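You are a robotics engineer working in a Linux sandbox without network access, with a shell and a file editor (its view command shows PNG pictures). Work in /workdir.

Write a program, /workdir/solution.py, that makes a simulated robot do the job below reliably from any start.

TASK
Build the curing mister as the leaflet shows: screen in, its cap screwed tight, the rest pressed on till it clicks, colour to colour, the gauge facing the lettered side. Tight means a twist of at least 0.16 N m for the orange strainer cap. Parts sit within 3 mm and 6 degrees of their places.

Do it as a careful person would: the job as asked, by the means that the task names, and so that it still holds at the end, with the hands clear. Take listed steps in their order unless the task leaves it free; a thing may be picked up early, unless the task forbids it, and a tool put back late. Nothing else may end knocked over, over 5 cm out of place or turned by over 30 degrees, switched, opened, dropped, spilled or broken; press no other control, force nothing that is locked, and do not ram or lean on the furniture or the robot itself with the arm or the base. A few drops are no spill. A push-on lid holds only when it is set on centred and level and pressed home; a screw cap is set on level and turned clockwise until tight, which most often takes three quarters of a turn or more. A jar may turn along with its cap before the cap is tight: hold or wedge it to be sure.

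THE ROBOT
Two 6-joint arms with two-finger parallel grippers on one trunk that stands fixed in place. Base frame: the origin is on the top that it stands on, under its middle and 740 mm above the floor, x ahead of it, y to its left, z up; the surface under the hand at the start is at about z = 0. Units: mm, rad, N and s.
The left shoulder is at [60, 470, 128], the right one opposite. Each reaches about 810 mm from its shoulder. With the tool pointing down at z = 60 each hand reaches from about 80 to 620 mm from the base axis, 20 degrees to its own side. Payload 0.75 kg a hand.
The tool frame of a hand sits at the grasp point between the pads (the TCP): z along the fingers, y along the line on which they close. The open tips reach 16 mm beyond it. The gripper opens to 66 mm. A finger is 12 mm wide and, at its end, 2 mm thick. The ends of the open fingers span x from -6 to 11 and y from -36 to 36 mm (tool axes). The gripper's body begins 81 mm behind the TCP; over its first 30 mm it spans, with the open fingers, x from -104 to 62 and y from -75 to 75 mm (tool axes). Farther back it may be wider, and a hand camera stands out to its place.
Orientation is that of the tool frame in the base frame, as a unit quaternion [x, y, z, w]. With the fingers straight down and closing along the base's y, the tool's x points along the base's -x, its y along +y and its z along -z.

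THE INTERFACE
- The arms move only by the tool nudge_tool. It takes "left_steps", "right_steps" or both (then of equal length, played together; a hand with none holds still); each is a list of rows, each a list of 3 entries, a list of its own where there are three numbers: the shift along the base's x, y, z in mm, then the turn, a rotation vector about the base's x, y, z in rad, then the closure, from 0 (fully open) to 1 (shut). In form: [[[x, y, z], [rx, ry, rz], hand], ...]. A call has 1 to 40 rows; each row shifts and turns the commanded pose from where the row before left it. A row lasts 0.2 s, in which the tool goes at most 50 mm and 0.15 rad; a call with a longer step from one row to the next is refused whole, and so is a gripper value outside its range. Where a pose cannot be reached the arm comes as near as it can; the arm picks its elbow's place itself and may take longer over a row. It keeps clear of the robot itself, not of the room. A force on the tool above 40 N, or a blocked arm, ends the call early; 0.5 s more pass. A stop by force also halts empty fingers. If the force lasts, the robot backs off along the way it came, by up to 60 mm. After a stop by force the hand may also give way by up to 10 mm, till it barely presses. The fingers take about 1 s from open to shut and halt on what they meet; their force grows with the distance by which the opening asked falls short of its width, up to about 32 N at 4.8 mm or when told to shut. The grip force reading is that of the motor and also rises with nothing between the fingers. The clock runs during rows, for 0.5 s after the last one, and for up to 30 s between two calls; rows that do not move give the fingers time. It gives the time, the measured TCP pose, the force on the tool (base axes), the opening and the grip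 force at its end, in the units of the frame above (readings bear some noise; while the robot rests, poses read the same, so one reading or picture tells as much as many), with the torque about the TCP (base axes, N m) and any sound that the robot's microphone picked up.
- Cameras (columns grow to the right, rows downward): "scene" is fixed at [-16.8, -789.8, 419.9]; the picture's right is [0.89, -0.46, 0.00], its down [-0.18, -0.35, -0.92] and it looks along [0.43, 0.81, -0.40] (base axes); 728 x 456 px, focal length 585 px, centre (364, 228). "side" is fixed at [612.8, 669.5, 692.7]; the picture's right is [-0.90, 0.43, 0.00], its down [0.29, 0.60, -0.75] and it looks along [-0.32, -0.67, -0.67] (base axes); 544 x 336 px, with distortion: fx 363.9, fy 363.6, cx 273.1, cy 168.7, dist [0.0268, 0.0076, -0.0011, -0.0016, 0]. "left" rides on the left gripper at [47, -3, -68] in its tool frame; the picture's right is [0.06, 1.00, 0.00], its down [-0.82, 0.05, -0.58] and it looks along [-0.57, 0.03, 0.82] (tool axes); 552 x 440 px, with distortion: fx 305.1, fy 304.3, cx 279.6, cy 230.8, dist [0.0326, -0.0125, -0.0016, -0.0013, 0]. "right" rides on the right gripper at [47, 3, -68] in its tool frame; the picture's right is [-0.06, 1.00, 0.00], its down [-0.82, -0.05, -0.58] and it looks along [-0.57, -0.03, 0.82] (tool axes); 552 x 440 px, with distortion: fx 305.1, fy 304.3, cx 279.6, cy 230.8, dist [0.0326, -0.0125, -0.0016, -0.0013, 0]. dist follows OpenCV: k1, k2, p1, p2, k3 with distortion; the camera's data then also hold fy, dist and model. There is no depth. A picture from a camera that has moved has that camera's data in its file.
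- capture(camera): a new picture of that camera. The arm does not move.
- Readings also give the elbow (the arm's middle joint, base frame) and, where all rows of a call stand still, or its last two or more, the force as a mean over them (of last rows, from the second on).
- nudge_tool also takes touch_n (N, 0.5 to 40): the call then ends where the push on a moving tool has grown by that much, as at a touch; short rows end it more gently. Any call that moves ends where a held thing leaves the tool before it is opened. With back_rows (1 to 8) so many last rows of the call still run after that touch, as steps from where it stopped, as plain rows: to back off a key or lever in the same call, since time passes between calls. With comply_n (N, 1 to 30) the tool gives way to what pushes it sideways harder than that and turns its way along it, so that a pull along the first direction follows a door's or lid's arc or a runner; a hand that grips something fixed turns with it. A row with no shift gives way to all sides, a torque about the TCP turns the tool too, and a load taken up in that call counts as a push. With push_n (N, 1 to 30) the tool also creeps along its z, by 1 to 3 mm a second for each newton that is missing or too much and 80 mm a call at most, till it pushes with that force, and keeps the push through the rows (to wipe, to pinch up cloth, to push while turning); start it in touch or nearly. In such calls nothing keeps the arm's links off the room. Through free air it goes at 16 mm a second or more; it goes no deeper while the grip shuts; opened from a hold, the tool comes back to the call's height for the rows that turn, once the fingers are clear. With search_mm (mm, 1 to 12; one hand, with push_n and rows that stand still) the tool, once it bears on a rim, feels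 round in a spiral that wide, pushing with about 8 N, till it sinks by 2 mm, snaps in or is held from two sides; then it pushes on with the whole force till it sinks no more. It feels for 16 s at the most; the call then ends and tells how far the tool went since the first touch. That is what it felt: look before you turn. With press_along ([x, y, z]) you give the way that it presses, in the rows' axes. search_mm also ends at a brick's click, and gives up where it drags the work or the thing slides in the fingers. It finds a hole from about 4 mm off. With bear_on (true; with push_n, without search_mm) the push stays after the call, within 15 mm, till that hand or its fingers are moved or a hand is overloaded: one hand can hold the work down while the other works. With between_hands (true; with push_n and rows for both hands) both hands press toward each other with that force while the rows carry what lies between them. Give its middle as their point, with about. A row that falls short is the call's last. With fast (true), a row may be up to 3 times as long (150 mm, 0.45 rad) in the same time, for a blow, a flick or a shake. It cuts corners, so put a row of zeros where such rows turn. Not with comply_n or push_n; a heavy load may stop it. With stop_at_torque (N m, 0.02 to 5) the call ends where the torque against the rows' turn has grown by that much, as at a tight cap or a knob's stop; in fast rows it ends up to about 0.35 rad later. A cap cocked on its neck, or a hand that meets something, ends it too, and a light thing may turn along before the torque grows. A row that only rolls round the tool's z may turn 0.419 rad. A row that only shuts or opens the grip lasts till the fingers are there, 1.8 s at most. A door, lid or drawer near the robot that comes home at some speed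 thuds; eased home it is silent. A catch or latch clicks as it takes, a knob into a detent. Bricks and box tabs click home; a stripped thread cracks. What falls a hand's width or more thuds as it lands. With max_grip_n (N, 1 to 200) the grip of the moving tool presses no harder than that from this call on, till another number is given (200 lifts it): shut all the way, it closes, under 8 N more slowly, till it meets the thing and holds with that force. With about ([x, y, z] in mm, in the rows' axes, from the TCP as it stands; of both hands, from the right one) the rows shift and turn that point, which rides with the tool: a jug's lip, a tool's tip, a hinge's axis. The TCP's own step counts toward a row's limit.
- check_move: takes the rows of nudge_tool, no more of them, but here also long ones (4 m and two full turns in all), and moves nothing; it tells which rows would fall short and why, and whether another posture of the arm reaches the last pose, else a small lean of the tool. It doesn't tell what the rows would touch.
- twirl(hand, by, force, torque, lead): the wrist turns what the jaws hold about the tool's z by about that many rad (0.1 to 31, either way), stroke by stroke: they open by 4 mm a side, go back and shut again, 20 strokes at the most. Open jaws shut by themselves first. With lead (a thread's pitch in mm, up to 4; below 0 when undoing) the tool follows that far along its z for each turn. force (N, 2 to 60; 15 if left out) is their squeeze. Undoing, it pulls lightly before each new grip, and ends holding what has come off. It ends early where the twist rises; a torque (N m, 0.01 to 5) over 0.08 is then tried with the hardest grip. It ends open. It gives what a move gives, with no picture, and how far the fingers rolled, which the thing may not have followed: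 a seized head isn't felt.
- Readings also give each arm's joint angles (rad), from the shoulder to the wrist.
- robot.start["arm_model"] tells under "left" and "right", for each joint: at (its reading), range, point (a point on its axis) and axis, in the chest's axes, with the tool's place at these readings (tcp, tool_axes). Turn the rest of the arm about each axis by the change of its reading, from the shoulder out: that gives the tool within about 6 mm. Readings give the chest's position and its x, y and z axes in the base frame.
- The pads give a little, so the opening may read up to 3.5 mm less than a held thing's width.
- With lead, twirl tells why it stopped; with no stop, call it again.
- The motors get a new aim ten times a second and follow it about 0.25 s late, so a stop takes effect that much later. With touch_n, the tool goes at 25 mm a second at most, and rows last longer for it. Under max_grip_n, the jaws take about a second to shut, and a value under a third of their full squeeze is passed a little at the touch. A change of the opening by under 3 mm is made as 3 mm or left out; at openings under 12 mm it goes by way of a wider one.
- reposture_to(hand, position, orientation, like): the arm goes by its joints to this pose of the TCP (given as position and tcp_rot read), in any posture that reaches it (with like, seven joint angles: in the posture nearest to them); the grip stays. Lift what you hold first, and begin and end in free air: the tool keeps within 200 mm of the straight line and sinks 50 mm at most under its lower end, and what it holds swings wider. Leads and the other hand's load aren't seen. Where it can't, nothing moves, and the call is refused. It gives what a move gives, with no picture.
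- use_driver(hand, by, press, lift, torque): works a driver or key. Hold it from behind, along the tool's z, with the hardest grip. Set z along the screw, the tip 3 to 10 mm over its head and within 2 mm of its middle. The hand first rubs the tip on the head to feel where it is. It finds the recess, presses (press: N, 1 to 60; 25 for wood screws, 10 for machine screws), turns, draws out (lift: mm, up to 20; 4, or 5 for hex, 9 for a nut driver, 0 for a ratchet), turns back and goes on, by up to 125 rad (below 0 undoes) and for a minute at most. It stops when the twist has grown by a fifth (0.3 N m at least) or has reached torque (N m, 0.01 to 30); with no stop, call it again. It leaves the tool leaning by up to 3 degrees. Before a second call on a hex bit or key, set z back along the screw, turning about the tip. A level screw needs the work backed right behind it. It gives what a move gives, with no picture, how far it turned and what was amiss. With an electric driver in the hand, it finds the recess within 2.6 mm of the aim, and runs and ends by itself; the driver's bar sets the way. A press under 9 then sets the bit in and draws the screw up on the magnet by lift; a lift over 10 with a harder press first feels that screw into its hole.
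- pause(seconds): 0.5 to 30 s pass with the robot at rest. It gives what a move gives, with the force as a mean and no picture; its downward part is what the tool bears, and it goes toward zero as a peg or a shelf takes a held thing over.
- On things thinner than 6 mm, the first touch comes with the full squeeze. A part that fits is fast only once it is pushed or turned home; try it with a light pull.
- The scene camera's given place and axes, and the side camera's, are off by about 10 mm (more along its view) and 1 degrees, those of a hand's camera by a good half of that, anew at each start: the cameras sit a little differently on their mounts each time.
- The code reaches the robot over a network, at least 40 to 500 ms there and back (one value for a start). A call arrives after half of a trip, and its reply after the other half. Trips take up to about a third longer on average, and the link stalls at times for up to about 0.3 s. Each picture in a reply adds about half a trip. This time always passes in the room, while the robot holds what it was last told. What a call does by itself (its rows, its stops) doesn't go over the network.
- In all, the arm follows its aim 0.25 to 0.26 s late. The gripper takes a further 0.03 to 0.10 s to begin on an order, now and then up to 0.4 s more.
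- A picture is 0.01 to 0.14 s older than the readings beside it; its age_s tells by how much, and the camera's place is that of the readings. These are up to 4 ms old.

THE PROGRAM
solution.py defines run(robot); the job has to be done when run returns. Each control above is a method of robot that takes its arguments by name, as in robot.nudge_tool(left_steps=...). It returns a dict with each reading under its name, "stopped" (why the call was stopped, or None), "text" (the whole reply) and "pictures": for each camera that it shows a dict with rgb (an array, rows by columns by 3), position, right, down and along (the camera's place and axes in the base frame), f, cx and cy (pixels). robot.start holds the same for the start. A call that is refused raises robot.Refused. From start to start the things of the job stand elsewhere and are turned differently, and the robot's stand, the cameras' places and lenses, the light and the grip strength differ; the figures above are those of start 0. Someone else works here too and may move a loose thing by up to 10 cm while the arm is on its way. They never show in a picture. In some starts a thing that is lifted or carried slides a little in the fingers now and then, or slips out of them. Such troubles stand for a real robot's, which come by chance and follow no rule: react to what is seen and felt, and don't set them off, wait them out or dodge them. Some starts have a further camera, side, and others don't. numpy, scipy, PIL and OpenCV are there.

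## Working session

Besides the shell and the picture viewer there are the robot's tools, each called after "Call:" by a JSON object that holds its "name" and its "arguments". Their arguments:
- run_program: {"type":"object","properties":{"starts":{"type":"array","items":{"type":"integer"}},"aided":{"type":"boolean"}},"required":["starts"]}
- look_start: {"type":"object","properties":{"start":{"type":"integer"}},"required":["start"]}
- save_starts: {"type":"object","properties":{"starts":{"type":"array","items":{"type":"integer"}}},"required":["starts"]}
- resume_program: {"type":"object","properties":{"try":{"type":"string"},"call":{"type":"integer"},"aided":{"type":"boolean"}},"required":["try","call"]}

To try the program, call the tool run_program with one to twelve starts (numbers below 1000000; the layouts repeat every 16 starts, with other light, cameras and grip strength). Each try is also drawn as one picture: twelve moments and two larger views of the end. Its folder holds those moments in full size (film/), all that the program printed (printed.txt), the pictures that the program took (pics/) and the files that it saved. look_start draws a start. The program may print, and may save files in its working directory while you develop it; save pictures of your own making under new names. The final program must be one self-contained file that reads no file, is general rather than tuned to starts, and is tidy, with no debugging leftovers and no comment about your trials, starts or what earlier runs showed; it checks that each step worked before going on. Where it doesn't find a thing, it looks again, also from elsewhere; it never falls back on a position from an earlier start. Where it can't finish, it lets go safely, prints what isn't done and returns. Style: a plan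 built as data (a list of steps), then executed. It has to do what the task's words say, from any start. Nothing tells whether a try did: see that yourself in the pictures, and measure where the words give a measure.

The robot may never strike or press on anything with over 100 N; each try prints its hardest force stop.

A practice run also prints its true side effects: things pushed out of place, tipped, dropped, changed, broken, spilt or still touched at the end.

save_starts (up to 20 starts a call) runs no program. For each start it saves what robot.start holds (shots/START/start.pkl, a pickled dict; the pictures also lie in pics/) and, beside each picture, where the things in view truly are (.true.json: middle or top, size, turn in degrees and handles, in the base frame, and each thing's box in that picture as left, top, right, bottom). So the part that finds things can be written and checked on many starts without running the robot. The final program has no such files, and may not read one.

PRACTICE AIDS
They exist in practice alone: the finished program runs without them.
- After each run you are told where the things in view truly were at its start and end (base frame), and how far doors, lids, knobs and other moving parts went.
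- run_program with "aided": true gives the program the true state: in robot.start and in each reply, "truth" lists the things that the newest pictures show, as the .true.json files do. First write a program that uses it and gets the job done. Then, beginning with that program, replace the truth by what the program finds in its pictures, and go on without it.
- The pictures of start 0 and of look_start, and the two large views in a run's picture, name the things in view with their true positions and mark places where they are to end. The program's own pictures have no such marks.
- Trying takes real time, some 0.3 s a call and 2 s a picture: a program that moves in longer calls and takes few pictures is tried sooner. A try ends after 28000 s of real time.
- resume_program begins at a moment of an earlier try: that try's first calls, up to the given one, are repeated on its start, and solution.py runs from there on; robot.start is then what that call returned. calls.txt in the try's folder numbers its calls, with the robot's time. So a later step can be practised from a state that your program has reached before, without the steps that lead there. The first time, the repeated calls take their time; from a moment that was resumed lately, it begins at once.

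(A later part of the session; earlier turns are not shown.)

```bash
cd /workdir; mkdir -p tools view; cat > tools/starts_table.py <<'E'
import json,glob,os,pickle
for s in range(16):
    th={}
    for f in glob.glob(f'shots/{s}/pics/*.true.json'):
        for t in json.load(open(f))['things']: th[t['name']]=t
    st=pickle.load(open(f'shots/{s}/start.pkl','rb'))
    print('== start',s, list(st['pictures']), st['left_position'], st['right_position'], st['chest position'], st['pictures']['scene']['position'], st['pictures']['scene']['f'], st['pictures']['left']['f'])
    for n in sorted(th):
        t=th[n]; print('   %-22s'%n,t['centre'],t['size'],t['yaw'],t['tilt'],t['foot_top_z'], {k:v for k,v in t.items() if k not in('name','centre','size','yaw','tilt','foot_top_z','box')})
E
python3 tools/starts_table.py
```

```text
== start 0 ['scene', 'right', 'left', 'side'] [286.2, 49.6, 262.0] [314.3, -162.9, 256.5] [0.0, -0.2, 128.1] [ -16.8 -789.8  419.9] 584.6 305.1
   black drain cap        [161.0, 304.0, 10.0] [19.0, 19.0, 20.0] 162.0 0 [0.0, 20.0] {}
   blue hose tail         [509.0, 308.0, 22.0] [21.0, 21.0, 46.0] 107.0 97 [9.0, 35.0] {}
   green nozzle           [454.0, -282.0, 22.0] [19.0, 19.0, 28.0] -172.0 90 [12.0, 31.0] {}
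   green riser            [413.0, -245.0, 76.0] [21.0, 21.0, 128.0] -90.0 0 [12.0, 140.0] {}
   green tap knob         [269.0, -347.0, 26.0] [29.0, 29.0, 27.0] -13.0 0 [12.0, 39.0] {}
   mister block           [371.0, 174.0, 36.0] [300.0, 110.0, 47.0] -179.0 0 [12.0, 59.0] {}
   mister ware board      [353.0, 50.0, 12.0] [840.0, 330.0, 24.0] -90.0 0 [0.0, 24.0] {}
   orange strainer cap    [259.0, 392.0, 33.0] [42.0, 42.0, 42.0] 71.0 0 [12.0, 54.0] {}
   pressure gauge         [386.0, 285.0, 22.0] [40.0, 21.0, 60.0] -53.0 91 [11.0, 33.0] {}
   red nozzle             [480.0, -338.0, 22.0] [19.0, 19.0, 28.0] 60.0 90 [12.0, 31.0] {}
   red riser              [355.0, -176.0, 22.0] [21.0, 21.0, 78.0] -179.0 92 [10.0, 33.0] {}
   red tap knob           [195.0, -386.0, 14.0] [29.0, 29.0, 27.0] 1.0 0 [0.0, 27.0] {}
   strainer screen        [162.0, 213.0, 21.0] [23.0, 23.0, 42.0] 159.0 0 [0.0, 42.0] {}
   yellow nozzle          [326.0, -397.0, 10.0] [19.0, 19.0, 28.0] -112.0 90 [-2.0, 22.0] {}
   yellow riser           [413.0, -315.0, 64.0] [21.0, 21.0, 103.0] -90.0 0 [12.0, 115.0] {}
   yellow tap knob        [292.0, -187.0, 26.0] [29.0, 29.0, 27.0] 21.0 0 [12.0, 39.0] {}
== start 1 ['scene', 'right', 'left', 'side'] [332.6, 122.2, 231.3] [264.6, -118.6, 285.1] [0.0, -0.0, 128.3] [  600.4 -1147.5   573.7] 626.4 305.1
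   black drain cap        [237.0, 326.0, 22.0] [19.0, 19.0, 20.0] 109.0 0 [12.0, 32.0] {}
   blue hose tail         [497.0, 350.0, 22.0] [21.0, 21.0, 46.0] 132.0 97 [8.0, 35.0] {}
   green nozzle           [450.0, -190.0, 22.0] [19.0, 19.0, 28.0] -145.0 90 [12.0, 31.0] {}
   green riser            [413.0, -245.0, 76.0] [21.0, 21.0, 128.0] -90.0 0 [12.0, 140.0] {}
   green tap knob         [311.0, -388.0, 14.0] [29.0, 29.0, 27.0] -170.0 0 [0.0, 27.0] {}
   mister block           [356.0, 97.0, 36.0] [300.0, 110.0, 47.0] -70.0 0 [12.0, 59.0] {}
   mister ware board      [353.0, 50.0, 12.0] [840.0, 330.0, 24.0] -90.0 0 [0.0, 24.0] {}
   orange strainer cap    [137.0, 337.0, 21.0] [42.0, 42.0, 42.0] -86.0 90 [-5.0, 48.0] {}
   pressure gauge         [483.0, 290.0, 22.0] [40.0, 21.0, 60.0] -30.0 91 [11.0, 33.0] {}
   red nozzle             [455.0, -349.0, 22.0] [19.0, 19.0, 28.0] -59.0 90 [12.0, 31.0] {}
   red riser              [493.0, -343.0, 22.0] [21.0, 21.0, 78.0] 110.0 92 [10.0, 33.0] {}
   red tap knob           [285.0, -330.0, 26.0] [29.0, 29.0, 27.0] -173.0 0 [12.0, 39.0] {}
   strainer screen        [337.0, 467.0, 33.0] [23.0, 23.0, 42.0] 178.0 0 [12.0, 54.0] {}
   yellow nozzle          [498.0, -244.0, 22.0] [19.0, 19.0, 28.0] -124.0 90 [12.0, 31.0] {}
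   yellow riser           [413.0, -315.0, 64.0] [21.0, 21.0, 103.0] -90.0 0 [12.0, 115.0] {}
   yellow tap knob        [159.0, -207.0, 14.0] [29.0, 29.0, 27.0] -153.0 0 [0.0, 27.0] {}
== start 2 ['scene', 'right', 'left', 'side'] [282.7, 67.6, 277.4] [362.5, -209.3, 232.0] [0.0, 0.1, 127.9] [  97.  -849.2  418.7] 523.8 305.1
   black drain cap        [267.0, 312.0, 22.0] [19.0, 19.0, 20.0] -117.0 0 [12.0, 32.0] {}
   blue hose tail         [499.0, 372.0, 22.0] [21.0, 21.0, 46.0] -72.0 97 [8.0, 35.0] {}
   green nozzle           [378.0, -365.0, 22.0] [19.0, 19.0, 28.0] -104.0 90 [12.0, 31.0] {}
   green riser            [413.0, -245.0, 76.0] [21.0, 21.0, 128.0] -90.0 0 [12.0, 140.0] {}
   green tap knob         [275.0, -282.0, 26.0] [29.0, 29.0, 27.0] 25.0 0 [12.0, 39.0] {}
   mister block           [371.0, 68.0, 36.0] [300.0, 110.0, 47.0] -179.0 0 [12.0, 59.0] {}
   mister ware board      [353.0, 50.0, 12.0] [840.0, 330.0, 24.0] -90.0 0 [0.0, 24.0] {}
   orange strainer cap    [192.0, 323.0, 33.0] [42.0, 42.0, 42.0] 110.0 0 [12.0, 54.0] {}
   pressure gauge         [436.0, 377.0, 22.0] [40.0, 21.0, 60.0] 60.0 91 [11.0, 33.0] {}
   red nozzle             [495.0, -305.0, 22.0] [19.0, 19.0, 28.0] -1.0 90 [12.0, 31.0] {}
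   red riser              [472.0, -230.0, 22.0] [21.0, 21.0, 78.0] 123.0 92 [10.0, 33.0] {}
   red tap knob           [252.0, -413.0, 14.0] [29.0, 29.0, 27.0] -100.0 180 [0.0, 27.0] {}
   strainer screen        [326.0, 397.0, 33.0] [23.0, 23.0, 42.0] -166.0 0 [12.0, 54.0] {}
   yellow nozzle          [395.0, -181.0, 22.0] [19.0, 19.0, 28.0] -87.0 90 [12.0, 31.0] {}
   yellow riser           [413.0, -315.0, 64.0] [21.0, 21.0, 103.0] -90.0 0 [12.0, 115.0] {}
   yellow tap knob        [174.0, -223.0, 14.0] [29.0, 29.0, 27.0] -34.0 0 [0.0, 27.0] {}
== start 3 ['scene', 'right', 'left', 'side'] [283.0, 65.3, 265.4] [309.9, -172.2, 280.5] [-0.1, -0.0, 128.0] [-181.2 -702.2  421.6] 626.4 305.1
   black drain cap        [171.0, 288.0, 10.0] [19.0, 19.0, 20.0] 96.0 0 [0.0, 20.0] {}
   blue hose tail         [406.0, 349.0, 22.0] [21.0, 21.0, 46.0] -130.0 97 [6.0, 38.0] {}
   green nozzle           [457.0, -233.0, 22.0] [19.0, 19.0, 28.0] 118.0 90 [10.0, 34.0] {}
   green riser            [413.0, -245.0, 76.0] [21.0, 21.0, 128.0] -90.0 0 [12.0, 140.0] {}
   green tap knob         [309.0, -310.0, 26.0] [29.0, 29.0, 27.0] -32.0 0 [12.0, 39.0] {}
   mister block           [323.0, 78.0, 36.0] [300.0, 110.0, 47.0] -172.0 0 [12.0, 59.0] {}
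   mister ware board      [353.0, 50.0, 12.0] [840.0, 330.0, 24.0] -90.0 0 [0.0, 24.0] {}
   orange strainer cap    [194.0, 341.0, 33.0] [42.0, 42.0, 42.0] -133.0 0 [12.0, 54.0] {}
   pressure gauge         [401.0, 400.0, 22.0] [40.0, 21.0, 60.0] -120.0 91 [11.0, 33.0] {}
   red nozzle             [485.0, -301.0, 21.0] [19.0, 19.0, 28.0] 94.0 90 [11.0, 32.0] {}
   red riser              [338.0, -380.0, 16.0] [21.0, 21.0, 78.0] -59.0 105 [-8.0, 40.0] {}
   red tap knob           [213.0, -281.0, 26.0] [29.0, 29.0, 27.0] -30.0 0 [12.0, 39.0] {}
   strainer screen        [314.0, 375.0, 33.0] [23.0, 23.0, 42.0] 136.0 0 [12.0, 54.0] {}
   yellow nozzle          [500.0, -185.0, 22.0] [19.0, 19.0, 28.0] 116.0 90 [10.0, 33.0] {}
   yellow riser           [413.0, -315.0, 64.0] [21.0, 21.0, 103.0] -90.0 0 [12.0, 115.0] {}
   yellow tap knob        [99.0, -68.0, 14.0] [29.0, 29.0, 27.0] -130.0 94 [-3.0, 32.0] {}
== start 4 ['scene', 'right', 'left', 'side'] [340.5, 98.2, 231.9] [334.2, -251.1, 233.0] [-0.0, -0.0, 128.1] [ 138.3 -874.7  497.8] 626.4 305.1
   black drain cap        [233.0, 263.0, 22.0] [19.0, 19.0, 20.0] -2.0 0 [12.0, 32.0] {}
   blue hose tail         [363.0, 320.0, 22.0] [21.0, 21.0, 46.0] -138.0 97 [7.0, 36.0] {}
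   green nozzle           [360.0, -210.0, 21.0] [19.0, 19.0, 28.0] -115.0 90 [11.0, 32.0] {}
   green riser            [413.0, -245.0, 76.0] [21.0, 21.0, 128.0] -90.0 0 [12.0, 140.0] {}
   green tap knob         [314.0, -291.0, 26.0] [29.0, 29.0, 27.0] -58.0 0 [12.0, 39.0] {}
   mister block           [376.0, 28.0, 36.0] [300.0, 110.0, 47.0] 89.0 0 [12.0, 59.0] {}
   mister ware board      [353.0, 50.0, 12.0] [840.0, 330.0, 24.0] -90.0 0 [0.0, 24.0] {}
   orange strainer cap    [245.0, 421.0, 33.0] [42.0, 42.0, 42.0] 82.0 0 [12.0, 54.0] {}
   pressure gauge         [443.0, 363.0, 22.0] [40.0, 21.0, 60.0] 124.0 91 [11.0, 33.0] {}
   red nozzle             [552.0, -239.0, 10.0] [19.0, 19.0, 28.0] 71.0 90 [-3.0, 22.0] {}
   red riser              [380.0, -358.0, 22.0] [21.0, 21.0, 78.0] -84.0 92 [9.0, 35.0] {}
   red tap knob           [249.0, -260.0, 26.0] [29.0, 29.0, 27.0] -150.0 0 [12.0, 39.0] {}
   strainer screen        [156.0, 221.0, 11.0] [23.0, 23.0, 42.0] -88.0 90 [-5.0, 27.0] {}
   yellow nozzle          [469.0, -447.0, 10.0] [19.0, 19.0, 28.0] -95.0 90 [-4.0, 23.0] {}
   yellow riser           [413.0, -315.0, 64.0] [21.0, 21.0, 103.0] -90.0 0 [12.0, 115.0] {}
   yellow tap knob        [244.0, -118.0, 26.0] [29.0, 29.0, 27.0] -162.0 0 [12.0, 39.0] {}
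== start 5 ['scene', 'right', 'left', 'side'] [338.5, 105.7, 231.9] [363.3, -207.3, 232.3] [0.1, -0.1, 127.9] [-80.8  -8.1 644. ] 301.2 305.1
   black drain cap        [241.0, 421.0, 22.0] [19.0, 19.0, 20.0] -103.0 0 [12.0, 32.0] {}
   blue hose tail         [380.0, 288.0, 22.0] [21.0, 21.0, 46.0] -111.0 97 [9.0, 35.0] {}
   green nozzle           [389.0, -375.0, 22.0] [19.0, 19.0, 28.0] -147.0 90 [12.0, 31.0] {}
   green riser            [413.0, -255.0, 76.0] [21.0, 21.0, 128.0] -90.0 0 [12.0, 140.0] {}
   green tap knob         [284.0, -295.0, 26.0] [29.0, 29.0, 27.0] 52.0 0 [12.0, 39.0] {}
   mister block           [375.0, 56.0, 36.0] [300.0, 110.0, 47.0] 50.0 0 [12.0, 59.0] {}
   mister ware board      [355.0, 40.0, 12.0] [840.0, 330.0, 24.0] -90.0 0 [0.0, 24.0] {}
   orange strainer cap    [156.0, 282.0, 21.0] [42.0, 42.0, 42.0] -86.0 89 [-9.0, 51.0] {}
   pressure gauge         [472.0, 301.0, 22.0] [40.0, 21.0, 60.0] 156.0 91 [11.0, 33.0] {}
   red nozzle             [462.0, -232.0, 22.0] [19.0, 19.0, 28.0] 4.0 90 [12.0, 31.0] {}
   red riser              [469.0, -291.0, 22.0] [21.0, 21.0, 78.0] -141.0 92 [10.0, 33.0] {}
   red tap knob           [203.0, -302.0, 26.0] [29.0, 29.0, 27.0] -82.0 0 [12.0, 39.0] {}
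   strainer screen        [370.0, 439.0, 33.0] [23.0, 23.0, 42.0] 159.0 0 [12.0, 54.0] {}
   yellow nozzle          [378.0, -218.0, 22.0] [19.0, 19.0, 28.0] -115.0 90 [12.0, 31.0] {}
   yellow riser           [413.0, -325.0, 64.0] [21.0, 21.0, 103.0] -90.0 0 [12.0, 115.0] {}
   yellow tap knob        [282.0, -131.0, 26.0] [29.0, 29.0, 27.0] 119.0 0 [12.0, 39.0] {}
== start 6 ['scene', 'right', 'left', 'side'] [333.1, 121.6, 231.9] [316.8, -159.1, 261.1] [0.0, 0.0, 128.0] [  590.6 -1145.4   442.8] 626.4 305.1
   black drain cap        [162.0, 284.0, 10.0] [19.0, 19.0, 20.0] 119.0 0 [0.0, 20.0] {}
   blue hose tail         [436.0, 347.0, 22.0] [21.0, 21.0, 46.0] 31.0 97 [5.0, 38.0] {}
   green nozzle           [313.0, -118.0, 21.0] [19.0, 19.0, 28.0] 155.0 90 [11.0, 32.0] {}
   green riser            [413.0, -245.0, 76.0] [21.0, 21.0, 128.0] -90.0 0 [12.0, 140.0] {}
   green tap knob         [302.0, -252.0, 26.0] [29.0, 29.0, 27.0] -26.0 0 [12.0, 39.0] {}
   mister block           [323.0, 22.0, 36.0] [300.0, 110.0, 47.0] -163.0 0 [12.0, 59.0] {}
   mister ware board      [353.0, 50.0, 12.0] [840.0, 330.0, 24.0] -90.0 0 [0.0, 24.0] {}
   orange strainer cap    [309.0, 427.0, 33.0] [42.0, 42.0, 42.0] -111.0 0 [12.0, 54.0] {}
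   pressure gauge         [447.0, 274.0, 22.0] [40.0, 21.0, 60.0] -176.0 91 [11.0, 33.0] {}
   red nozzle             [375.0, -215.0, 21.0] [19.0, 19.0, 28.0] 156.0 90 [11.0, 32.0] {}
   red riser              [531.0, -179.0, 16.0] [21.0, 21.0, 78.0] 120.0 105 [-6.0, 38.0] {}
   red tap knob           [169.0, -265.0, 14.0] [29.0, 29.0, 27.0] 86.0 94 [-7.0, 36.0] {}
   strainer screen        [200.0, 199.0, 33.0] [23.0, 23.0, 42.0] -23.0 0 [12.0, 54.0] {}
   yellow nozzle          [427.0, -354.0, 21.0] [19.0, 19.0, 28.0] -169.0 90 [11.0, 32.0] {}
   yellow riser           [413.0, -315.0, 64.0] [21.0, 21.0, 103.0] -90.0 0 [12.0, 115.0] {}
   yellow tap knob        [206.0, -150.0, 26.0] [29.0, 29.0, 27.0] -4.0 0 [12.0, 39.0] {}
== start 7 ['scene', 'right', 'left', 'side'] [329.9, 130.3, 257.6] [317.2, -157.0, 232.7] [0.0, -0.1, 127.9] [   28.5 -1104.7   582.2] 626.4 305.1
   black drain cap        [282.0, 308.0, 22.0] [19.0, 19.0, 20.0] -40.0 0 [12.0, 32.0] {}
   blue hose tail         [514.0, 375.0, 22.0] [21.0, 21.0, 46.0] -105.0 97 [8.0, 35.0] {}
   green nozzle           [488.0, -313.0, 22.0] [19.0, 19.0, 28.0] -138.0 90 [12.0, 31.0] {}
   green riser            [415.0, -243.0, 76.0] [21.0, 21.0, 128.0] -90.0 0 [12.0, 140.0] {}
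   green tap knob         [292.0, -365.0, 26.0] [29.0, 29.0, 27.0] -107.0 0 [12.0, 39.0] {}
   mister block           [342.0, 100.0, 36.0] [300.0, 110.0, 47.0] -16.0 0 [12.0, 59.0] {}
   mister ware board      [355.0, 52.0, 12.0] [840.0, 330.0, 24.0] -90.0 0 [0.0, 24.0] {}
   orange strainer cap    [289.0, 418.0, 33.0] [42.0, 42.0, 42.0] 76.0 0 [12.0, 54.0] {}
   pressure gauge         [500.0, 296.0, 22.0] [40.0, 21.0, 60.0] -109.0 91 [11.0, 33.0] {}
   red nozzle             [333.0, -229.0, 22.0] [19.0, 19.0, 28.0] 146.0 90 [12.0, 31.0] {}
   red riser              [346.0, -317.0, 22.0] [21.0, 21.0, 78.0] 149.0 92 [10.0, 33.0] {}
   red tap knob           [216.0, -244.0, 26.0] [29.0, 29.0, 27.0] 158.0 0 [12.0, 39.0] {}
   strainer screen        [245.0, 224.0, 33.0] [23.0, 23.0, 42.0] 36.0 0 [12.0, 54.0] {}
   yellow nozzle          [495.0, -191.0, 22.0] [19.0, 19.0, 28.0] 169.0 90 [12.0, 31.0] {}
   yellow riser           [416.0, -313.0, 64.0] [21.0, 21.0, 103.0] -90.0 0 [12.0, 115.0] {}
   yellow tap knob        [252.0, -81.0, 26.0] [29.0, 29.0, 27.0] 10.0 0 [12.0, 39.0] {}
== start 8 ['scene', 'right', 'left', 'side'] [337.3, 108.4, 231.3] [311.6, -168.4, 232.9] [-0.0, -0.2, 128.0] [-270.7 -528.8  526.7] 584.7 305.1
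   black drain cap        [237.0, 316.0, 22.0] [19.0, 19.0, 20.0] -6.0 0 [12.0, 32.0] {}
   blue hose tail         [524.0, 301.0, 18.0] [21.0, 21.0, 46.0] -32.0 122 [-5.0, 40.0] {}
   green nozzle           [405.0, -198.0, 21.0] [19.0, 19.0, 28.0] -150.0 90 [11.0, 32.0] {}
   green riser            [413.0, -245.0, 76.0] [21.0, 21.0, 128.0] -90.0 0 [12.0, 140.0] {}
   green tap knob         [248.0, -294.0, 26.0] [29.0, 29.0, 27.0] 127.0 0 [12.0, 39.0] {}
   mister block           [335.0, 80.0, 36.0] [300.0, 110.0, 47.0] -58.0 0 [12.0, 59.0] {}
   mister ware board      [353.0, 50.0, 12.0] [840.0, 330.0, 24.0] -90.0 0 [0.0, 24.0] {}
   orange strainer cap    [216.0, 372.0, 33.0] [42.0, 42.0, 42.0] -148.0 0 [12.0, 54.0] {}
   pressure gauge         [397.0, 311.0, 22.0] [40.0, 21.0, 60.0] -97.0 91 [11.0, 33.0] {}
   red nozzle             [515.0, -187.0, 21.0] [19.0, 19.0, 28.0] -171.0 90 [11.0, 32.0] {}
   red riser              [480.0, -202.0, 22.0] [21.0, 21.0, 78.0] -101.0 92 [9.0, 35.0] {}
   red tap knob           [269.0, -361.0, 26.0] [29.0, 29.0, 27.0] 120.0 0 [12.0, 39.0] {}
   strainer screen        [356.0, 438.0, 33.0] [23.0, 23.0, 42.0] -2.0 0 [12.0, 54.0] {}
   yellow nozzle          [370.0, -282.0, 22.0] [19.0, 19.0, 28.0] 162.0 90 [10.0, 33.0] {}
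   yellow riser           [413.0, -315.0, 64.0] [21.0, 21.0, 103.0] -90.0 0 [12.0, 115.0] {}
   yellow tap knob        [166.0, -111.0, 14.0] [29.0, 29.0, 27.0] -166.0 0 [0.0, 27.0] {}
== start 9 ['scene', 'right', 'left', 'side'] [343.5, 89.6, 263.7] [314.2, -163.1, 232.5] [0.1, 0.0, 128.0] [ 305.4 -898.3  391.4] 548.3 305.1
   black drain cap        [289.0, 312.0, 22.0] [19.0, 19.0, 20.0] 8.0 0 [12.0, 32.0] {}
   blue hose tail         [414.0, 397.0, 22.0] [21.0, 21.0, 46.0] 3.0 97 [9.0, 35.0] {}
   green nozzle           [338.0, -197.0, 22.0] [19.0, 19.0, 28.0] 147.0 90 [12.0, 31.0] {}
   green riser            [413.0, -245.0, 76.0] [21.0, 21.0, 128.0] -90.0 0 [12.0, 140.0] {}
   green tap knob         [291.0, -250.0, 26.0] [29.0, 29.0, 27.0] -36.0 0 [12.0, 39.0] {}
   mister block           [401.0, 55.0, 36.0] [300.0, 110.0, 47.0] 79.0 0 [12.0, 59.0] {}
   mister ware board      [353.0, 50.0, 12.0] [840.0, 330.0, 24.0] -90.0 0 [0.0, 24.0] {}
   orange strainer cap    [142.0, 283.0, 21.0] [42.0, 42.0, 42.0] -96.0 90 [-1.0, 43.0] {}
   pressure gauge         [483.0, 292.0, 22.0] [40.0, 21.0, 60.0] 161.0 91 [11.0, 33.0] {}
   red nozzle             [472.0, -360.0, 22.0] [19.0, 19.0, 28.0] 18.0 90 [12.0, 31.0] {}
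   red riser              [397.0, -355.0, 20.0] [21.0, 21.0, 78.0] -36.0 95 [5.0, 35.0] {}
   red tap knob           [163.0, -250.0, 14.0] [29.0, 29.0, 27.0] -101.0 0 [0.0, 27.0] {}
   strainer screen        [268.0, 204.0, 33.0] [23.0, 23.0, 42.0] -103.0 0 [12.0, 54.0] {}
   yellow nozzle          [428.0, -413.0, 9.0] [19.0, 19.0, 28.0] 41.0 90 [-3.0, 22.0] {}
   yellow riser           [413.0, -315.0, 64.0] [21.0, 21.0, 103.0] -90.0 0 [12.0, 115.0] {}
   yellow tap knob        [166.0, -178.0, 14.0] [29.0, 29.0, 27.0] 103.0 0 [0.0, 27.0] {}
== start 10 ['scene', 'right', 'left', 'side'] [352.2, 38.4, 230.5] [394.7, -326.6, 233.2] [-0.0, -0.1, 128.1] [ 128.  -837.9  443.9] 626.4 305.1
   black drain cap        [190.0, 300.0, 22.0] [19.0, 19.0, 20.0] 65.0 0 [12.0, 32.0] {}
   blue hose tail         [497.0, 296.0, 22.0] [21.0, 21.0, 46.0] -37.0 97 [8.0, 35.0] {}
   green nozzle           [477.0, -319.0, 21.0] [19.0, 19.0, 28.0] -155.0 90 [11.0, 32.0] {}
   green riser            [413.0, -245.0, 76.0] [21.0, 21.0, 128.0] -90.0 0 [12.0, 140.0] {}
   green tap knob         [159.0, -230.0, 14.0] [29.0, 29.0, 27.0] -117.0 0 [0.0, 27.0] {}
   mister block           [432.0, 14.0, 36.0] [300.0, 110.0, 47.0] -83.0 0 [12.0, 59.0] {}
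   mister ware board      [353.0, 50.0, 12.0] [840.0, 330.0, 24.0] -90.0 0 [0.0, 24.0] {}
   orange strainer cap    [269.0, 291.0, 33.0] [42.0, 42.0, 42.0] 30.0 0 [12.0, 54.0] {}
   pressure gauge         [374.0, 345.0, 22.0] [40.0, 21.0, 60.0] -5.0 91 [11.0, 33.0] {}
   red nozzle             [480.0, -261.0, 21.0] [19.0, 19.0, 28.0] -88.0 90 [11.0, 32.0] {}
   red riser              [397.0, -380.0, 17.0] [21.0, 21.0, 78.0] -153.0 79 [-4.0, 38.0] {}
   red tap knob           [240.0, -265.0, 26.0] [29.0, 29.0, 27.0] -35.0 0 [12.0, 39.0] {}
   strainer screen        [252.0, 222.0, 33.0] [23.0, 23.0, 42.0] 162.0 0 [12.0, 54.0] {}
   yellow nozzle          [354.0, -363.0, 21.0] [19.0, 19.0, 28.0] -55.0 90 [11.0, 32.0] {}
   yellow riser           [413.0, -315.0, 64.0] [21.0, 21.0, 103.0] -90.0 0 [12.0, 115.0] {}
   yellow tap knob        [165.0, -120.0, 14.0] [29.0, 29.0, 27.0] 87.0 0 [0.0, 27.0] {}
== start 11 ['scene', 'right', 'left', 'side'] [345.5, 78.9, 231.0] [305.7, -179.3, 262.2] [-0.0, 0.2, 127.9] [ 138.4 -893.   509.8] 626.4 305.1
   black drain cap        [169.0, 345.0, 9.0] [19.0, 19.0, 20.0] 78.0 90 [-1.0, 20.0] {}
   blue hose tail         [465.0, 317.0, 22.0] [21.0, 21.0, 46.0] 175.0 97 [7.0, 36.0] {}
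   green nozzle           [432.0, -181.0, 22.0] [19.0, 19.0, 28.0] 173.0 90 [12.0, 31.0] {}
   green riser            [413.0, -245.0, 76.0] [21.0, 21.0, 128.0] -90.0 0 [12.0, 140.0] {}
   green tap knob         [163.0, -264.0, 14.0] [29.0, 29.0, 27.0] -152.0 0 [0.0, 27.0] {}
   mister block           [324.0, 3.0, 36.0] [300.0, 110.0, 47.0] 178.0 0 [12.0, 59.0] {}
   mister ware board      [353.0, 50.0, 12.0] [840.0, 330.0, 24.0] -90.0 0 [0.0, 24.0] {}
   orange strainer cap    [285.0, 328.0, 33.0] [42.0, 42.0, 42.0] -64.0 0 [12.0, 54.0] {}
   pressure gauge         [509.0, 381.0, 22.0] [40.0, 21.0, 60.0] -121.0 90 [12.0, 33.0] {}
   red nozzle             [396.0, -402.0, 9.0] [19.0, 19.0, 28.0] -120.0 90 [-1.0, 20.0] {}
   red riser              [499.0, -365.0, 20.0] [21.0, 21.0, 78.0] -59.0 74 [-1.0, 42.0] {}
   red tap knob           [323.0, -455.0, 14.0] [29.0, 29.0, 27.0] -156.0 180 [0.0, 27.0] {}
   strainer screen        [158.0, 197.0, 11.0] [23.0, 23.0, 42.0] 90.0 90 [-4.0, 27.0] {}
   yellow nozzle          [476.0, -319.0, 21.0] [19.0, 19.0, 28.0] -109.0 90 [11.0, 32.0] {}
   yellow riser           [413.0, -315.0, 64.0] [21.0, 21.0, 103.0] -90.0 0 [12.0, 115.0] {}
   yellow tap knob        [219.0, -192.0, 26.0] [29.0, 29.0, 27.0] 176.0 0 [12.0, 39.0] {}
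== start 12 ['scene', 'right', 'left', 'side'] [332.0, 125.8, 261.8] [312.9, -165.8, 232.7] [-0.1, -0.1, 128.0] [  581.8 -1183.1   417. ] 626.4 305.1
   black drain cap        [297.0, 281.0, 22.0] [19.0, 19.0, 20.0] 0.0 0 [12.0, 32.0] {}
   blue hose tail         [483.0, 386.0, 22.0] [21.0, 21.0, 46.0] 119.0 97 [7.0, 36.0] {}
   green nozzle           [481.0, -288.0, 21.0] [19.0, 19.0, 28.0] 112.0 90 [11.0, 32.0] {}
   green riser            [413.0, -245.0, 76.0] [21.0, 21.0, 128.0] -90.0 0 [12.0, 140.0] {}
   green tap knob         [134.0, -326.0, 14.0] [29.0, 29.0, 27.0] -5.0 180 [0.0, 27.0] {}
   mister block           [437.0, 69.0, 36.0] [300.0, 110.0, 47.0] -97.0 0 [12.0, 59.0] {}
   mister ware board      [353.0, 50.0, 12.0] [840.0, 330.0, 24.0] -90.0 0 [0.0, 24.0] {}
   orange strainer cap    [223.0, 274.0, 33.0] [42.0, 42.0, 42.0] -89.0 0 [12.0, 54.0] {}
   pressure gauge         [503.0, 282.0, 22.0] [40.0, 21.0, 60.0] -65.0 91 [11.0, 33.0] {}
   red nozzle             [363.0, -200.0, 21.0] [19.0, 19.0, 28.0] 43.0 90 [11.0, 32.0] {}
   red riser              [499.0, -251.0, 21.0] [21.0, 21.0, 78.0] -88.0 94 [6.0, 36.0] {}
   red tap knob           [322.0, -251.0, 26.0] [29.0, 29.0, 27.0] -86.0 0 [12.0, 39.0] {}
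   strainer screen        [344.0, 308.0, 33.0] [23.0, 23.0, 42.0] 99.0 0 [12.0, 54.0] {}
   yellow nozzle          [466.0, -368.0, 22.0] [19.0, 19.0, 28.0] 134.0 91 [10.0, 33.0] {}
   yellow riser           [413.0, -315.0, 64.0] [21.0, 21.0, 103.0] -90.0 0 [12.0, 115.0] {}
   yellow tap knob        [162.0, -220.0, 14.0] [29.0, 29.0, 27.0] 15.0 0 [0.0, 27.0] {}
== start 13 ['scene', 'right', 'left', 'side'] [290.0, 15.4, 231.1] [270.0, -229.8, 319.0] [0.1, -0.2, 127.9] [-286.3 -565.1  509.8] 592.6 305.1
   black drain cap        [284.0, 359.0, 22.0] [19.0, 19.0, 20.0] 127.0 0 [12.0, 32.0] {}
   blue hose tail         [496.0, 339.0, 22.0] [21.0, 21.0, 46.0] -133.0 97 [7.0, 36.0] {}
   green nozzle           [335.0, -297.0, 21.0] [19.0, 19.0, 28.0] -121.0 90 [11.0, 32.0] {}
   green riser            [413.0, -245.0, 76.0] [21.0, 21.0, 128.0] -90.0 0 [12.0, 140.0] {}
   green tap knob         [257.0, -318.0, 26.0] [29.0, 29.0, 27.0] 69.0 0 [12.0, 39.0] {}
   mister block           [360.0, 7.0, 36.0] [300.0, 110.0, 47.0] -22.0 0 [12.0, 59.0] {}
   mister ware board      [353.0, 50.0, 12.0] [840.0, 330.0, 24.0] -90.0 0 [0.0, 24.0] {}
   orange strainer cap    [208.0, 315.0, 33.0] [42.0, 42.0, 42.0] -119.0 0 [12.0, 54.0] {}
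   pressure gauge         [434.0, 342.0, 22.0] [40.0, 21.0, 60.0] -179.0 91 [11.0, 33.0] {}
   red nozzle             [326.0, -336.0, 21.0] [19.0, 19.0, 28.0] -48.0 90 [11.0, 32.0] {}
   red riser              [531.0, -247.0, 16.0] [21.0, 21.0, 78.0] 83.0 80 [-4.0, 37.0] {}
   red tap knob           [164.0, -260.0, 14.0] [29.0, 29.0, 27.0] 25.0 0 [0.0, 27.0] {}
   strainer screen        [356.0, 431.0, 33.0] [23.0, 23.0, 42.0] 161.0 0 [12.0, 54.0] {}
   yellow nozzle          [497.0, -355.0, 21.0] [19.0, 19.0, 28.0] -103.0 90 [11.0, 32.0] {}
   yellow riser           [413.0, -315.0, 64.0] [21.0, 21.0, 103.0] -90.0 0 [12.0, 115.0] {}
   yellow tap knob        [229.0, -167.0, 26.0] [29.0, 29.0, 27.0] 44.0 0 [12.0, 39.0] {}
== start 14 ['scene', 'right', 'left', 'side'] [342.6, 91.0, 231.5] [311.6, -169.5, 232.9] [0.0, -0.0, 128.0] [ 272.  -844.   345.7] 626.4 305.1
   black drain cap        [224.0, 378.0, 22.0] [19.0, 19.0, 20.0] 172.0 0 [12.0, 32.0] {}
   blue hose tail         [385.0, 360.0, 22.0] [21.0, 21.0, 46.0] -86.0 97 [8.0, 35.0] {}
   green nozzle           [480.0, -201.0, 22.0] [19.0, 19.0, 28.0] 173.0 90 [12.0, 31.0] {}
   green riser            [413.0, -245.0, 76.0] [21.0, 21.0, 128.0] -90.0 0 [12.0, 140.0] {}
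   green tap knob         [273.0, -333.0, 26.0] [29.0, 29.0, 27.0] 126.0 0 [12.0, 39.0] {}
   mister block           [350.0, 85.0, 36.0] [300.0, 110.0, 47.0] 98.0 0 [12.0, 59.0] {}
   mister ware board      [353.0, 50.0, 12.0] [840.0, 330.0, 24.0] -90.0 0 [0.0, 24.0] {}
   orange strainer cap    [263.0, 328.0, 33.0] [42.0, 42.0, 42.0] -15.0 0 [12.0, 54.0] {}
   pressure gauge         [452.0, 371.0, 22.0] [40.0, 21.0, 60.0] -135.0 91 [11.0, 33.0] {}
   red nozzle             [428.0, -352.0, 22.0] [19.0, 19.0, 28.0] 173.0 90 [12.0, 31.0] {}
   red riser              [368.0, -330.0, 22.0] [21.0, 21.0, 78.0] -87.0 92 [10.0, 33.0] {}
   red tap knob           [311.0, -260.0, 26.0] [29.0, 29.0, 27.0] 37.0 0 [12.0, 39.0] {}
   strainer screen        [194.0, 252.0, 33.0] [23.0, 23.0, 42.0] -115.0 0 [12.0, 54.0] {}
   yellow nozzle          [487.0, -320.0, 22.0] [19.0, 19.0, 28.0] -174.0 90 [12.0, 31.0] {}
   yellow riser           [413.0, -315.0, 64.0] [21.0, 21.0, 103.0] -90.0 0 [12.0, 115.0] {}
   yellow tap knob        [226.0, -142.0, 26.0] [29.0, 29.0, 27.0] -112.0 0 [12.0, 39.0] {}
== start 15 ['scene', 'right', 'left', 'side'] [289.1, 24.1, 230.9] [313.6, -277.0, 271.3] [0.1, -0.1, 128.0] [ -159.8 -1119.2   510.7] 626.4 305.1
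   black drain cap        [212.0, 332.0, 22.0] [19.0, 19.0, 20.0] 148.0 0 [12.0, 32.0] {}
   blue hose tail         [418.0, 318.0, 22.0] [21.0, 21.0, 46.0] -112.0 97 [7.0, 36.0] {}
   green nozzle           [347.0, -341.0, 21.0] [19.0, 19.0, 28.0] -160.0 90 [11.0, 32.0] {}
   green riser            [410.0, -234.0, 76.0] [21.0, 21.0, 128.0] -90.0 0 [12.0, 140.0] {}
   green tap knob         [271.0, -417.0, 14.0] [29.0, 29.0, 27.0] -133.0 180 [0.0, 27.0] {}
   mister block           [324.0, -35.0, 36.0] [300.0, 110.0, 47.0] 178.0 0 [12.0, 59.0] {}
   mister ware board      [352.0, 61.0, 12.0] [840.0, 330.0, 24.0] -90.0 0 [0.0, 24.0] {}
   orange strainer cap    [261.0, 452.0, 33.0] [42.0, 42.0, 42.0] 146.0 0 [12.0, 54.0] {}
   pressure gauge         [514.0, 402.0, 22.0] [40.0, 21.0, 60.0] -59.0 90 [12.0, 33.0] {}
   red nozzle             [489.0, -270.0, 21.0] [19.0, 19.0, 28.0] 144.0 90 [11.0, 32.0] {}
   red riser              [466.0, -345.0, 20.0] [21.0, 21.0, 78.0] -164.0 95 [5.0, 36.0] {}
   red tap knob           [223.0, -307.0, 26.0] [29.0, 29.0, 27.0] -99.0 0 [12.0, 39.0] {}
   strainer screen        [196.0, 203.0, 33.0] [23.0, 23.0, 42.0] -164.0 0 [12.0, 54.0] {}
   yellow nozzle          [349.0, -282.0, 21.0] [19.0, 19.0, 28.0] -135.0 90 [11.0, 32.0] {}
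   yellow riser           [410.0, -304.0, 64.0] [21.0, 21.0, 103.0] -90.0 0 [12.0, 115.0] {}
   yellow tap knob        [122.0, -202.0, 14.0] [29.0, 29.0, 27.0] -168.0 94 [-3.0, 32.0] {}
```

```bash
cd /workdir; python3 -c "
import pickle,cv2,numpy as np
for k in range(4):
    ims=[]
    for s in range(4*k,4*k+4):
        st=pickle.load(open(f'shots/{s}/start.pkl','rb'))
        im=st['pictures']['scene']['rgb'][:,:,::-1].copy()
        im=cv2.resize(im,(728,456))
        cv2.putText(im,str(s),(10,30),0,1,(0,255,255),2)
        ims.append(im)
    cv2.imwrite(f'view/scene{k}.png',np.vstack([np.hstack(ims[:2]),np.hstack(ims[2:])]))
"
```

```text
(no output)
```

View /workdir/view/scene0.png

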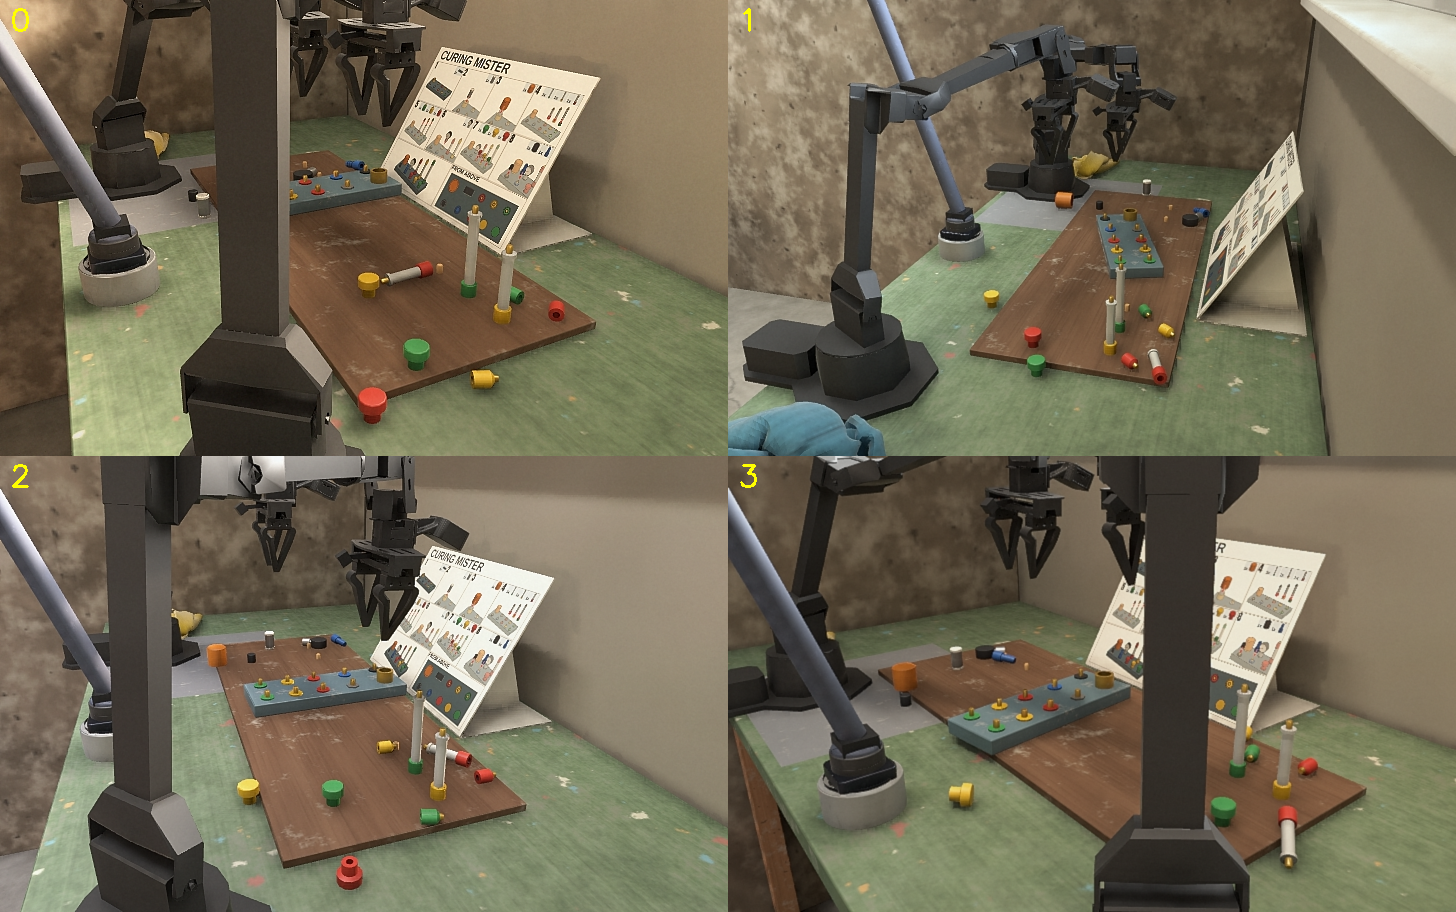

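View /workdir/view/scene1.png

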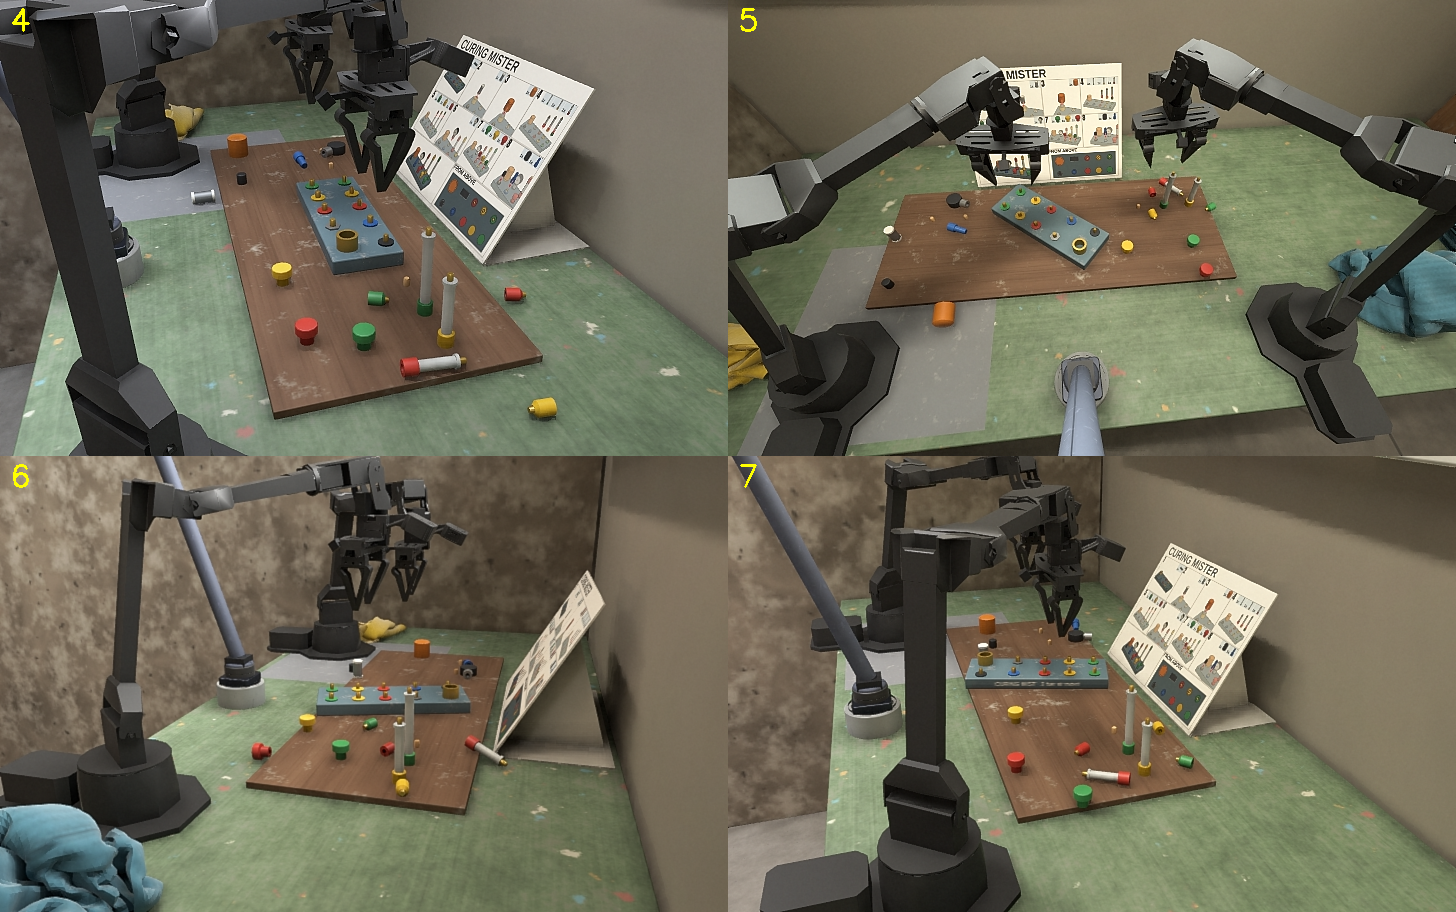

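Call:
{"name": "look_start", "arguments": {"start": 5}}

```text
time: 0.0
left_position: [338.5, 105.7, 231.9]
left_tcp_rot: [0.0, 1.0, 0.005, -0.004]
left_contact_force: [0.5, -0.2, 0.3]
left_torque: [-0.03, 0.01, -0.02]
left_width: 66.0
left_grip_force: 0.0
left_joint angles: [0.918, 0.374, 0.0, 1.044, 0.0, 1.738, 0.916]
left_elbow: [159.9, 339.1, 386.0]
right_position: [363.3, -207.3, 232.3]
right_tcp_rot: [0.0, 1.0, -0.004, -0.004]
right_contact_force: [0.4, 0.0, 0.4]
right_torque: [0.01, 0.08, 0.04]
right_width: 66.0
right_grip_force: 0.1
right_joint angles: [0.714, 0.15, 0.0, 1.367, 0.002, 1.637, 0.712]
right_elbow: [139.1, -402.2, 416.2]
chest position: [0.1, -0.1, 127.9]
chest axes: [[1.0, 0.0004, 0.0], [-0.0004, 1.0, 0.0], [0.0, 0.0, 1.0]]
head pan, tilt: [-0.103, 0.976]
pictures: runs/002_start5/pics/000_scene.png, runs/002_start5/pics/000_right.png, runs/002_start5/pics/000_left.png, runs/002_start5/pics/000_side.png
```

```bash
cd /workdir; cat > solution.py <<'E'
import numpy as np
from scipy.spatial.transform import Rotation as Rot
DOWN=Rot.from_quat([0,1,0,0])
def run(robot):
    st={'r':robot.start}
    def move(hand,p,R,g=0):
        r=st['r']
        p0=np.array(r[hand+'_position']);R0=Rot.from_quat(r[hand+'_tcp_rot'])
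        d=np.array(p)-p0; w=(R*R0.inv()).as_rotvec()
        n=int(max(1,np.ceil(np.linalg.norm(d)/30),np.ceil(np.linalg.norm(w)/0.12)))
        rows=[[list(d/n),list(w/n),g]]*n+[[[0,0,0],[0,0,0],g]]*2
        r=robot.nudge_tool(**{hand+'_steps':rows}); st['r']=r
        print('move',hand,p,'->',r[hand+'_position'],np.round((Rot.from_quat(r[hand+'_tcp_rot'])*R.inv()).as_rotvec()*57.3,2),r['stopped'],r['time'],list(r.get('pictures',{})))
        return r
    print([m for m in dir(robot) if not m.startswith('_')])
    r=move('right',[300,-300,300],DOWN)
    print(r['text']); print(r.keys())
    P=Rot.from_euler('y',-20,degrees=True)*DOWN
    move('left',[450,50,230],P)
    r=robot.capture(camera='left'); print(r['text']); print(r.keys())
    for y in (130,50,-30):
        for z,x in ((230,560),(150,510),(90,470)):
            move('left',[x,y,z+20],P)
            robot.capture(camera='left')
    move('left',[400,170,200],DOWN)
    for x in (400,330,260):
        move('left',[x,170,110],DOWN)
        robot.capture(camera='left')
E
```

```text
(no output)
```

Call:
{"name": "run_program", "arguments": {"starts": [0], "aided": true}}

```text
start 0: the program ran to its end; ended at 24 s after 28 calls; force stops 0; side effects: none; picture: runs/003_start0/film.png
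truly, at the start (base frame, mm): mister block middle [371.0, 174.0, 36.0], turned -179.0 degrees; strainer screen middle [162.0, 213.0, 21.0], turned 159.0 degrees; red riser middle [355.0, -176.0, 22.0], turned -179.0 degrees; red nozzle middle [480.0, -338.0, 22.0], turned 60.0 degrees; red tap knob middle [195.0, -386.0, 14.0], turned 1.0 degrees; yellow riser middle [413.0, -315.0, 64.0], turned -90.0 degrees; yellow nozzle middle [326.0, -397.0, 10.0], turned -112.0 degrees; yellow tap knob middle [292.0, -187.0, 26.0], turned 21.0 degrees; green riser middle [413.0, -245.0, 76.0], turned -90.0 degrees; green nozzle middle [454.0, -282.0, 22.0], turned -172.0 degrees; green tap knob middle [269.0, -347.0, 26.0], turned -13.0 degrees; pressure gauge middle [386.0, 285.0, 22.0], turned -53.0 degrees; blue hose tail middle [509.0, 308.0, 22.0], turned 107.0 degrees; black drain cap middle [161.0, 304.0, 10.0], turned 162.0 degrees; orange strainer cap middle [259.0, 392.0, 33.0], turned 71.0 degrees; mister ware board middle [353.0, 50.0, 12.0], turned -90.0 degrees
truly, at the end (base frame, mm): mister block middle [371.0, 174.0, 36.0], turned -179.0 degrees; strainer screen middle [162.0, 213.0, 21.0], turned 159.0 degrees; red riser middle [355.0, -176.0, 22.0], turned -179.0 degrees; red nozzle middle [480.0, -338.0, 22.0], turned 60.0 degrees; red tap knob middle [195.0, -386.0, 14.0], turned 1.0 degrees; yellow riser middle [413.0, -315.0, 64.0], turned -90.0 degrees; yellow nozzle middle [326.0, -397.0, 10.0], turned -112.0 degrees; yellow tap knob middle [292.0, -187.0, 26.0], turned 21.0 degrees; green riser middle [413.0, -245.0, 76.0], turned -90.0 degrees; green nozzle middle [454.0, -282.0, 22.0], turned -172.0 degrees; green tap knob middle [269.0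, -347.0, 26.0], turned -13.0 degrees; pressure gauge middle [386.0, 285.0, 22.0], turned -53.0 degrees; blue hose tail middle [509.0, 308.0, 22.0], turned 107.0 degrees; black drain cap middle [161.0, 304.0, 10.0], turned 162.0 degrees; orange strainer cap middle [259.0, 392.0, 33.0], turned 71.0 degrees; mister ware board middle [353.0, 50.0, 12.0], turned -90.0 degrees

left_position: [285.7, 49.2, 261.9]
left_tcp_rot: [0.001, 1.0, 0.005, -0.005]
left_contact_force: [0.1, -1.2, 1.9]
left_mean force: [-0.04, -1.51, 1.18]
left_torque: [0.16, 0.03, 0.0]
left_width: 65.9
left_grip_force: 0.2
left_joint angles: [1.077, 0.506, 0.0, 0.724, 0.005, 1.925, 1.077]
left_elbow: [154.1, 296.1, 361.0]
right_position: [303.2, -295.7, 297.9]
right_tcp_rot: [0.0, 1.0, 0.0, -0.004]
right_contact_force: [11.9, 10.8, 9.2]
right_mean force: [11.92, 9.78, 8.31]
right_torque: [0.2, -0.33, -0.05]
right_width: 65.9
right_grip_force: 0.0
right_joint angles: [0.618, -0.171, 0.0, 1.527, 0.005, 1.794, 0.62]
right_elbow: [65.9, -466.1, 434.0]
right joints allow a turn about the tool's z of: [2.443, -3.665]
chest position: [0.0, -0.2, 128.1]
chest axes: [[1.0, 0.0, 0.0], [0.0, 1.0, 0.0], [0.0, 0.0, 1.0]]
dict_keys(['stopped', 'text', 'time', 'left_position', 'left_tcp_rot', 'left_contact_force', 'left_mean force', 'left_torque', 'left_width', 'left_grip_force', 'left_joint angles', 'left_elbow', 'right_position', 'right_tcp_rot', 'right_contact_force', 'right_mean force', 'right_torque', 'right_width', 'right_grip_force', 'right_joint angles', 'right_elbow', "right joints allow a turn about the tool's z of", 'chest position', 'chest axes', 'truth', 'pictures'])
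move left [450, 50, 230] -> [449.4, 51.2, 230.8] [-0.05  0.08 -0.36] None 4.2 []
taken
dict_keys(['stopped', 'text', 'taken', 'truth', 'pictures'])
move left [560, 130, 250] -> [477.1, 71.6, 237.5] [-0.3  -0.39 -0.29] None 5.3 []
move left [510, 130, 170] -> [509.3, 131.9, 147.9] [1.13 1.94 0.2 ] None 7.2 []
move left [470, 130, 110] -> [469.7, 132.6, 114.6] [-0.09 -0.28 -0.13] None 8.8 []
move left [560, 50, 250] -> [520.5, 82.7, 202.0] [-1.02 -0.98 -0.18] None 10.7 []
move left [510, 50, 170] -> [519.5, 77.5, 196.0] [-1.06 -0.98  0.05] None 11.7 []
move left [470, 50, 110] -> [467.9, 52.0, 90.4] [1.51 0.77 0.03] None 13.7 []
move left [560, -30, 250] -> [489.3, 29.6, 154.9] [-0.64 -0.87 -0.35] None 14.8 []
move left [510, -30, 170] -> [489.2, 30.2, 151.6] [-0.32 -0.62 -0.17] None 15.8 []
move left [470, -30, 110] -> [487.6, 27.3, 146.6] [-0.21 -0.39 -0.15] None 16.7 []
move left [400, 170, 200] -> [400.7, 163.0, 189.3] [0.8  0.92 0.34] None 19.2 []
move left [400, 170, 110] -> [395.7, 171.6, 110.8] [0.11 0.34 0.  ] None 20.8 []
move left [330, 170, 110] -> [331.6, 170.9, 113.2] [ 0.   -0.57  0.  ] None 22.4 []
move left [260, 170, 110] -> [257.6, 171.8, 110.7] [ 0.23 -0.34 -0.23] None 24.2 []
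```

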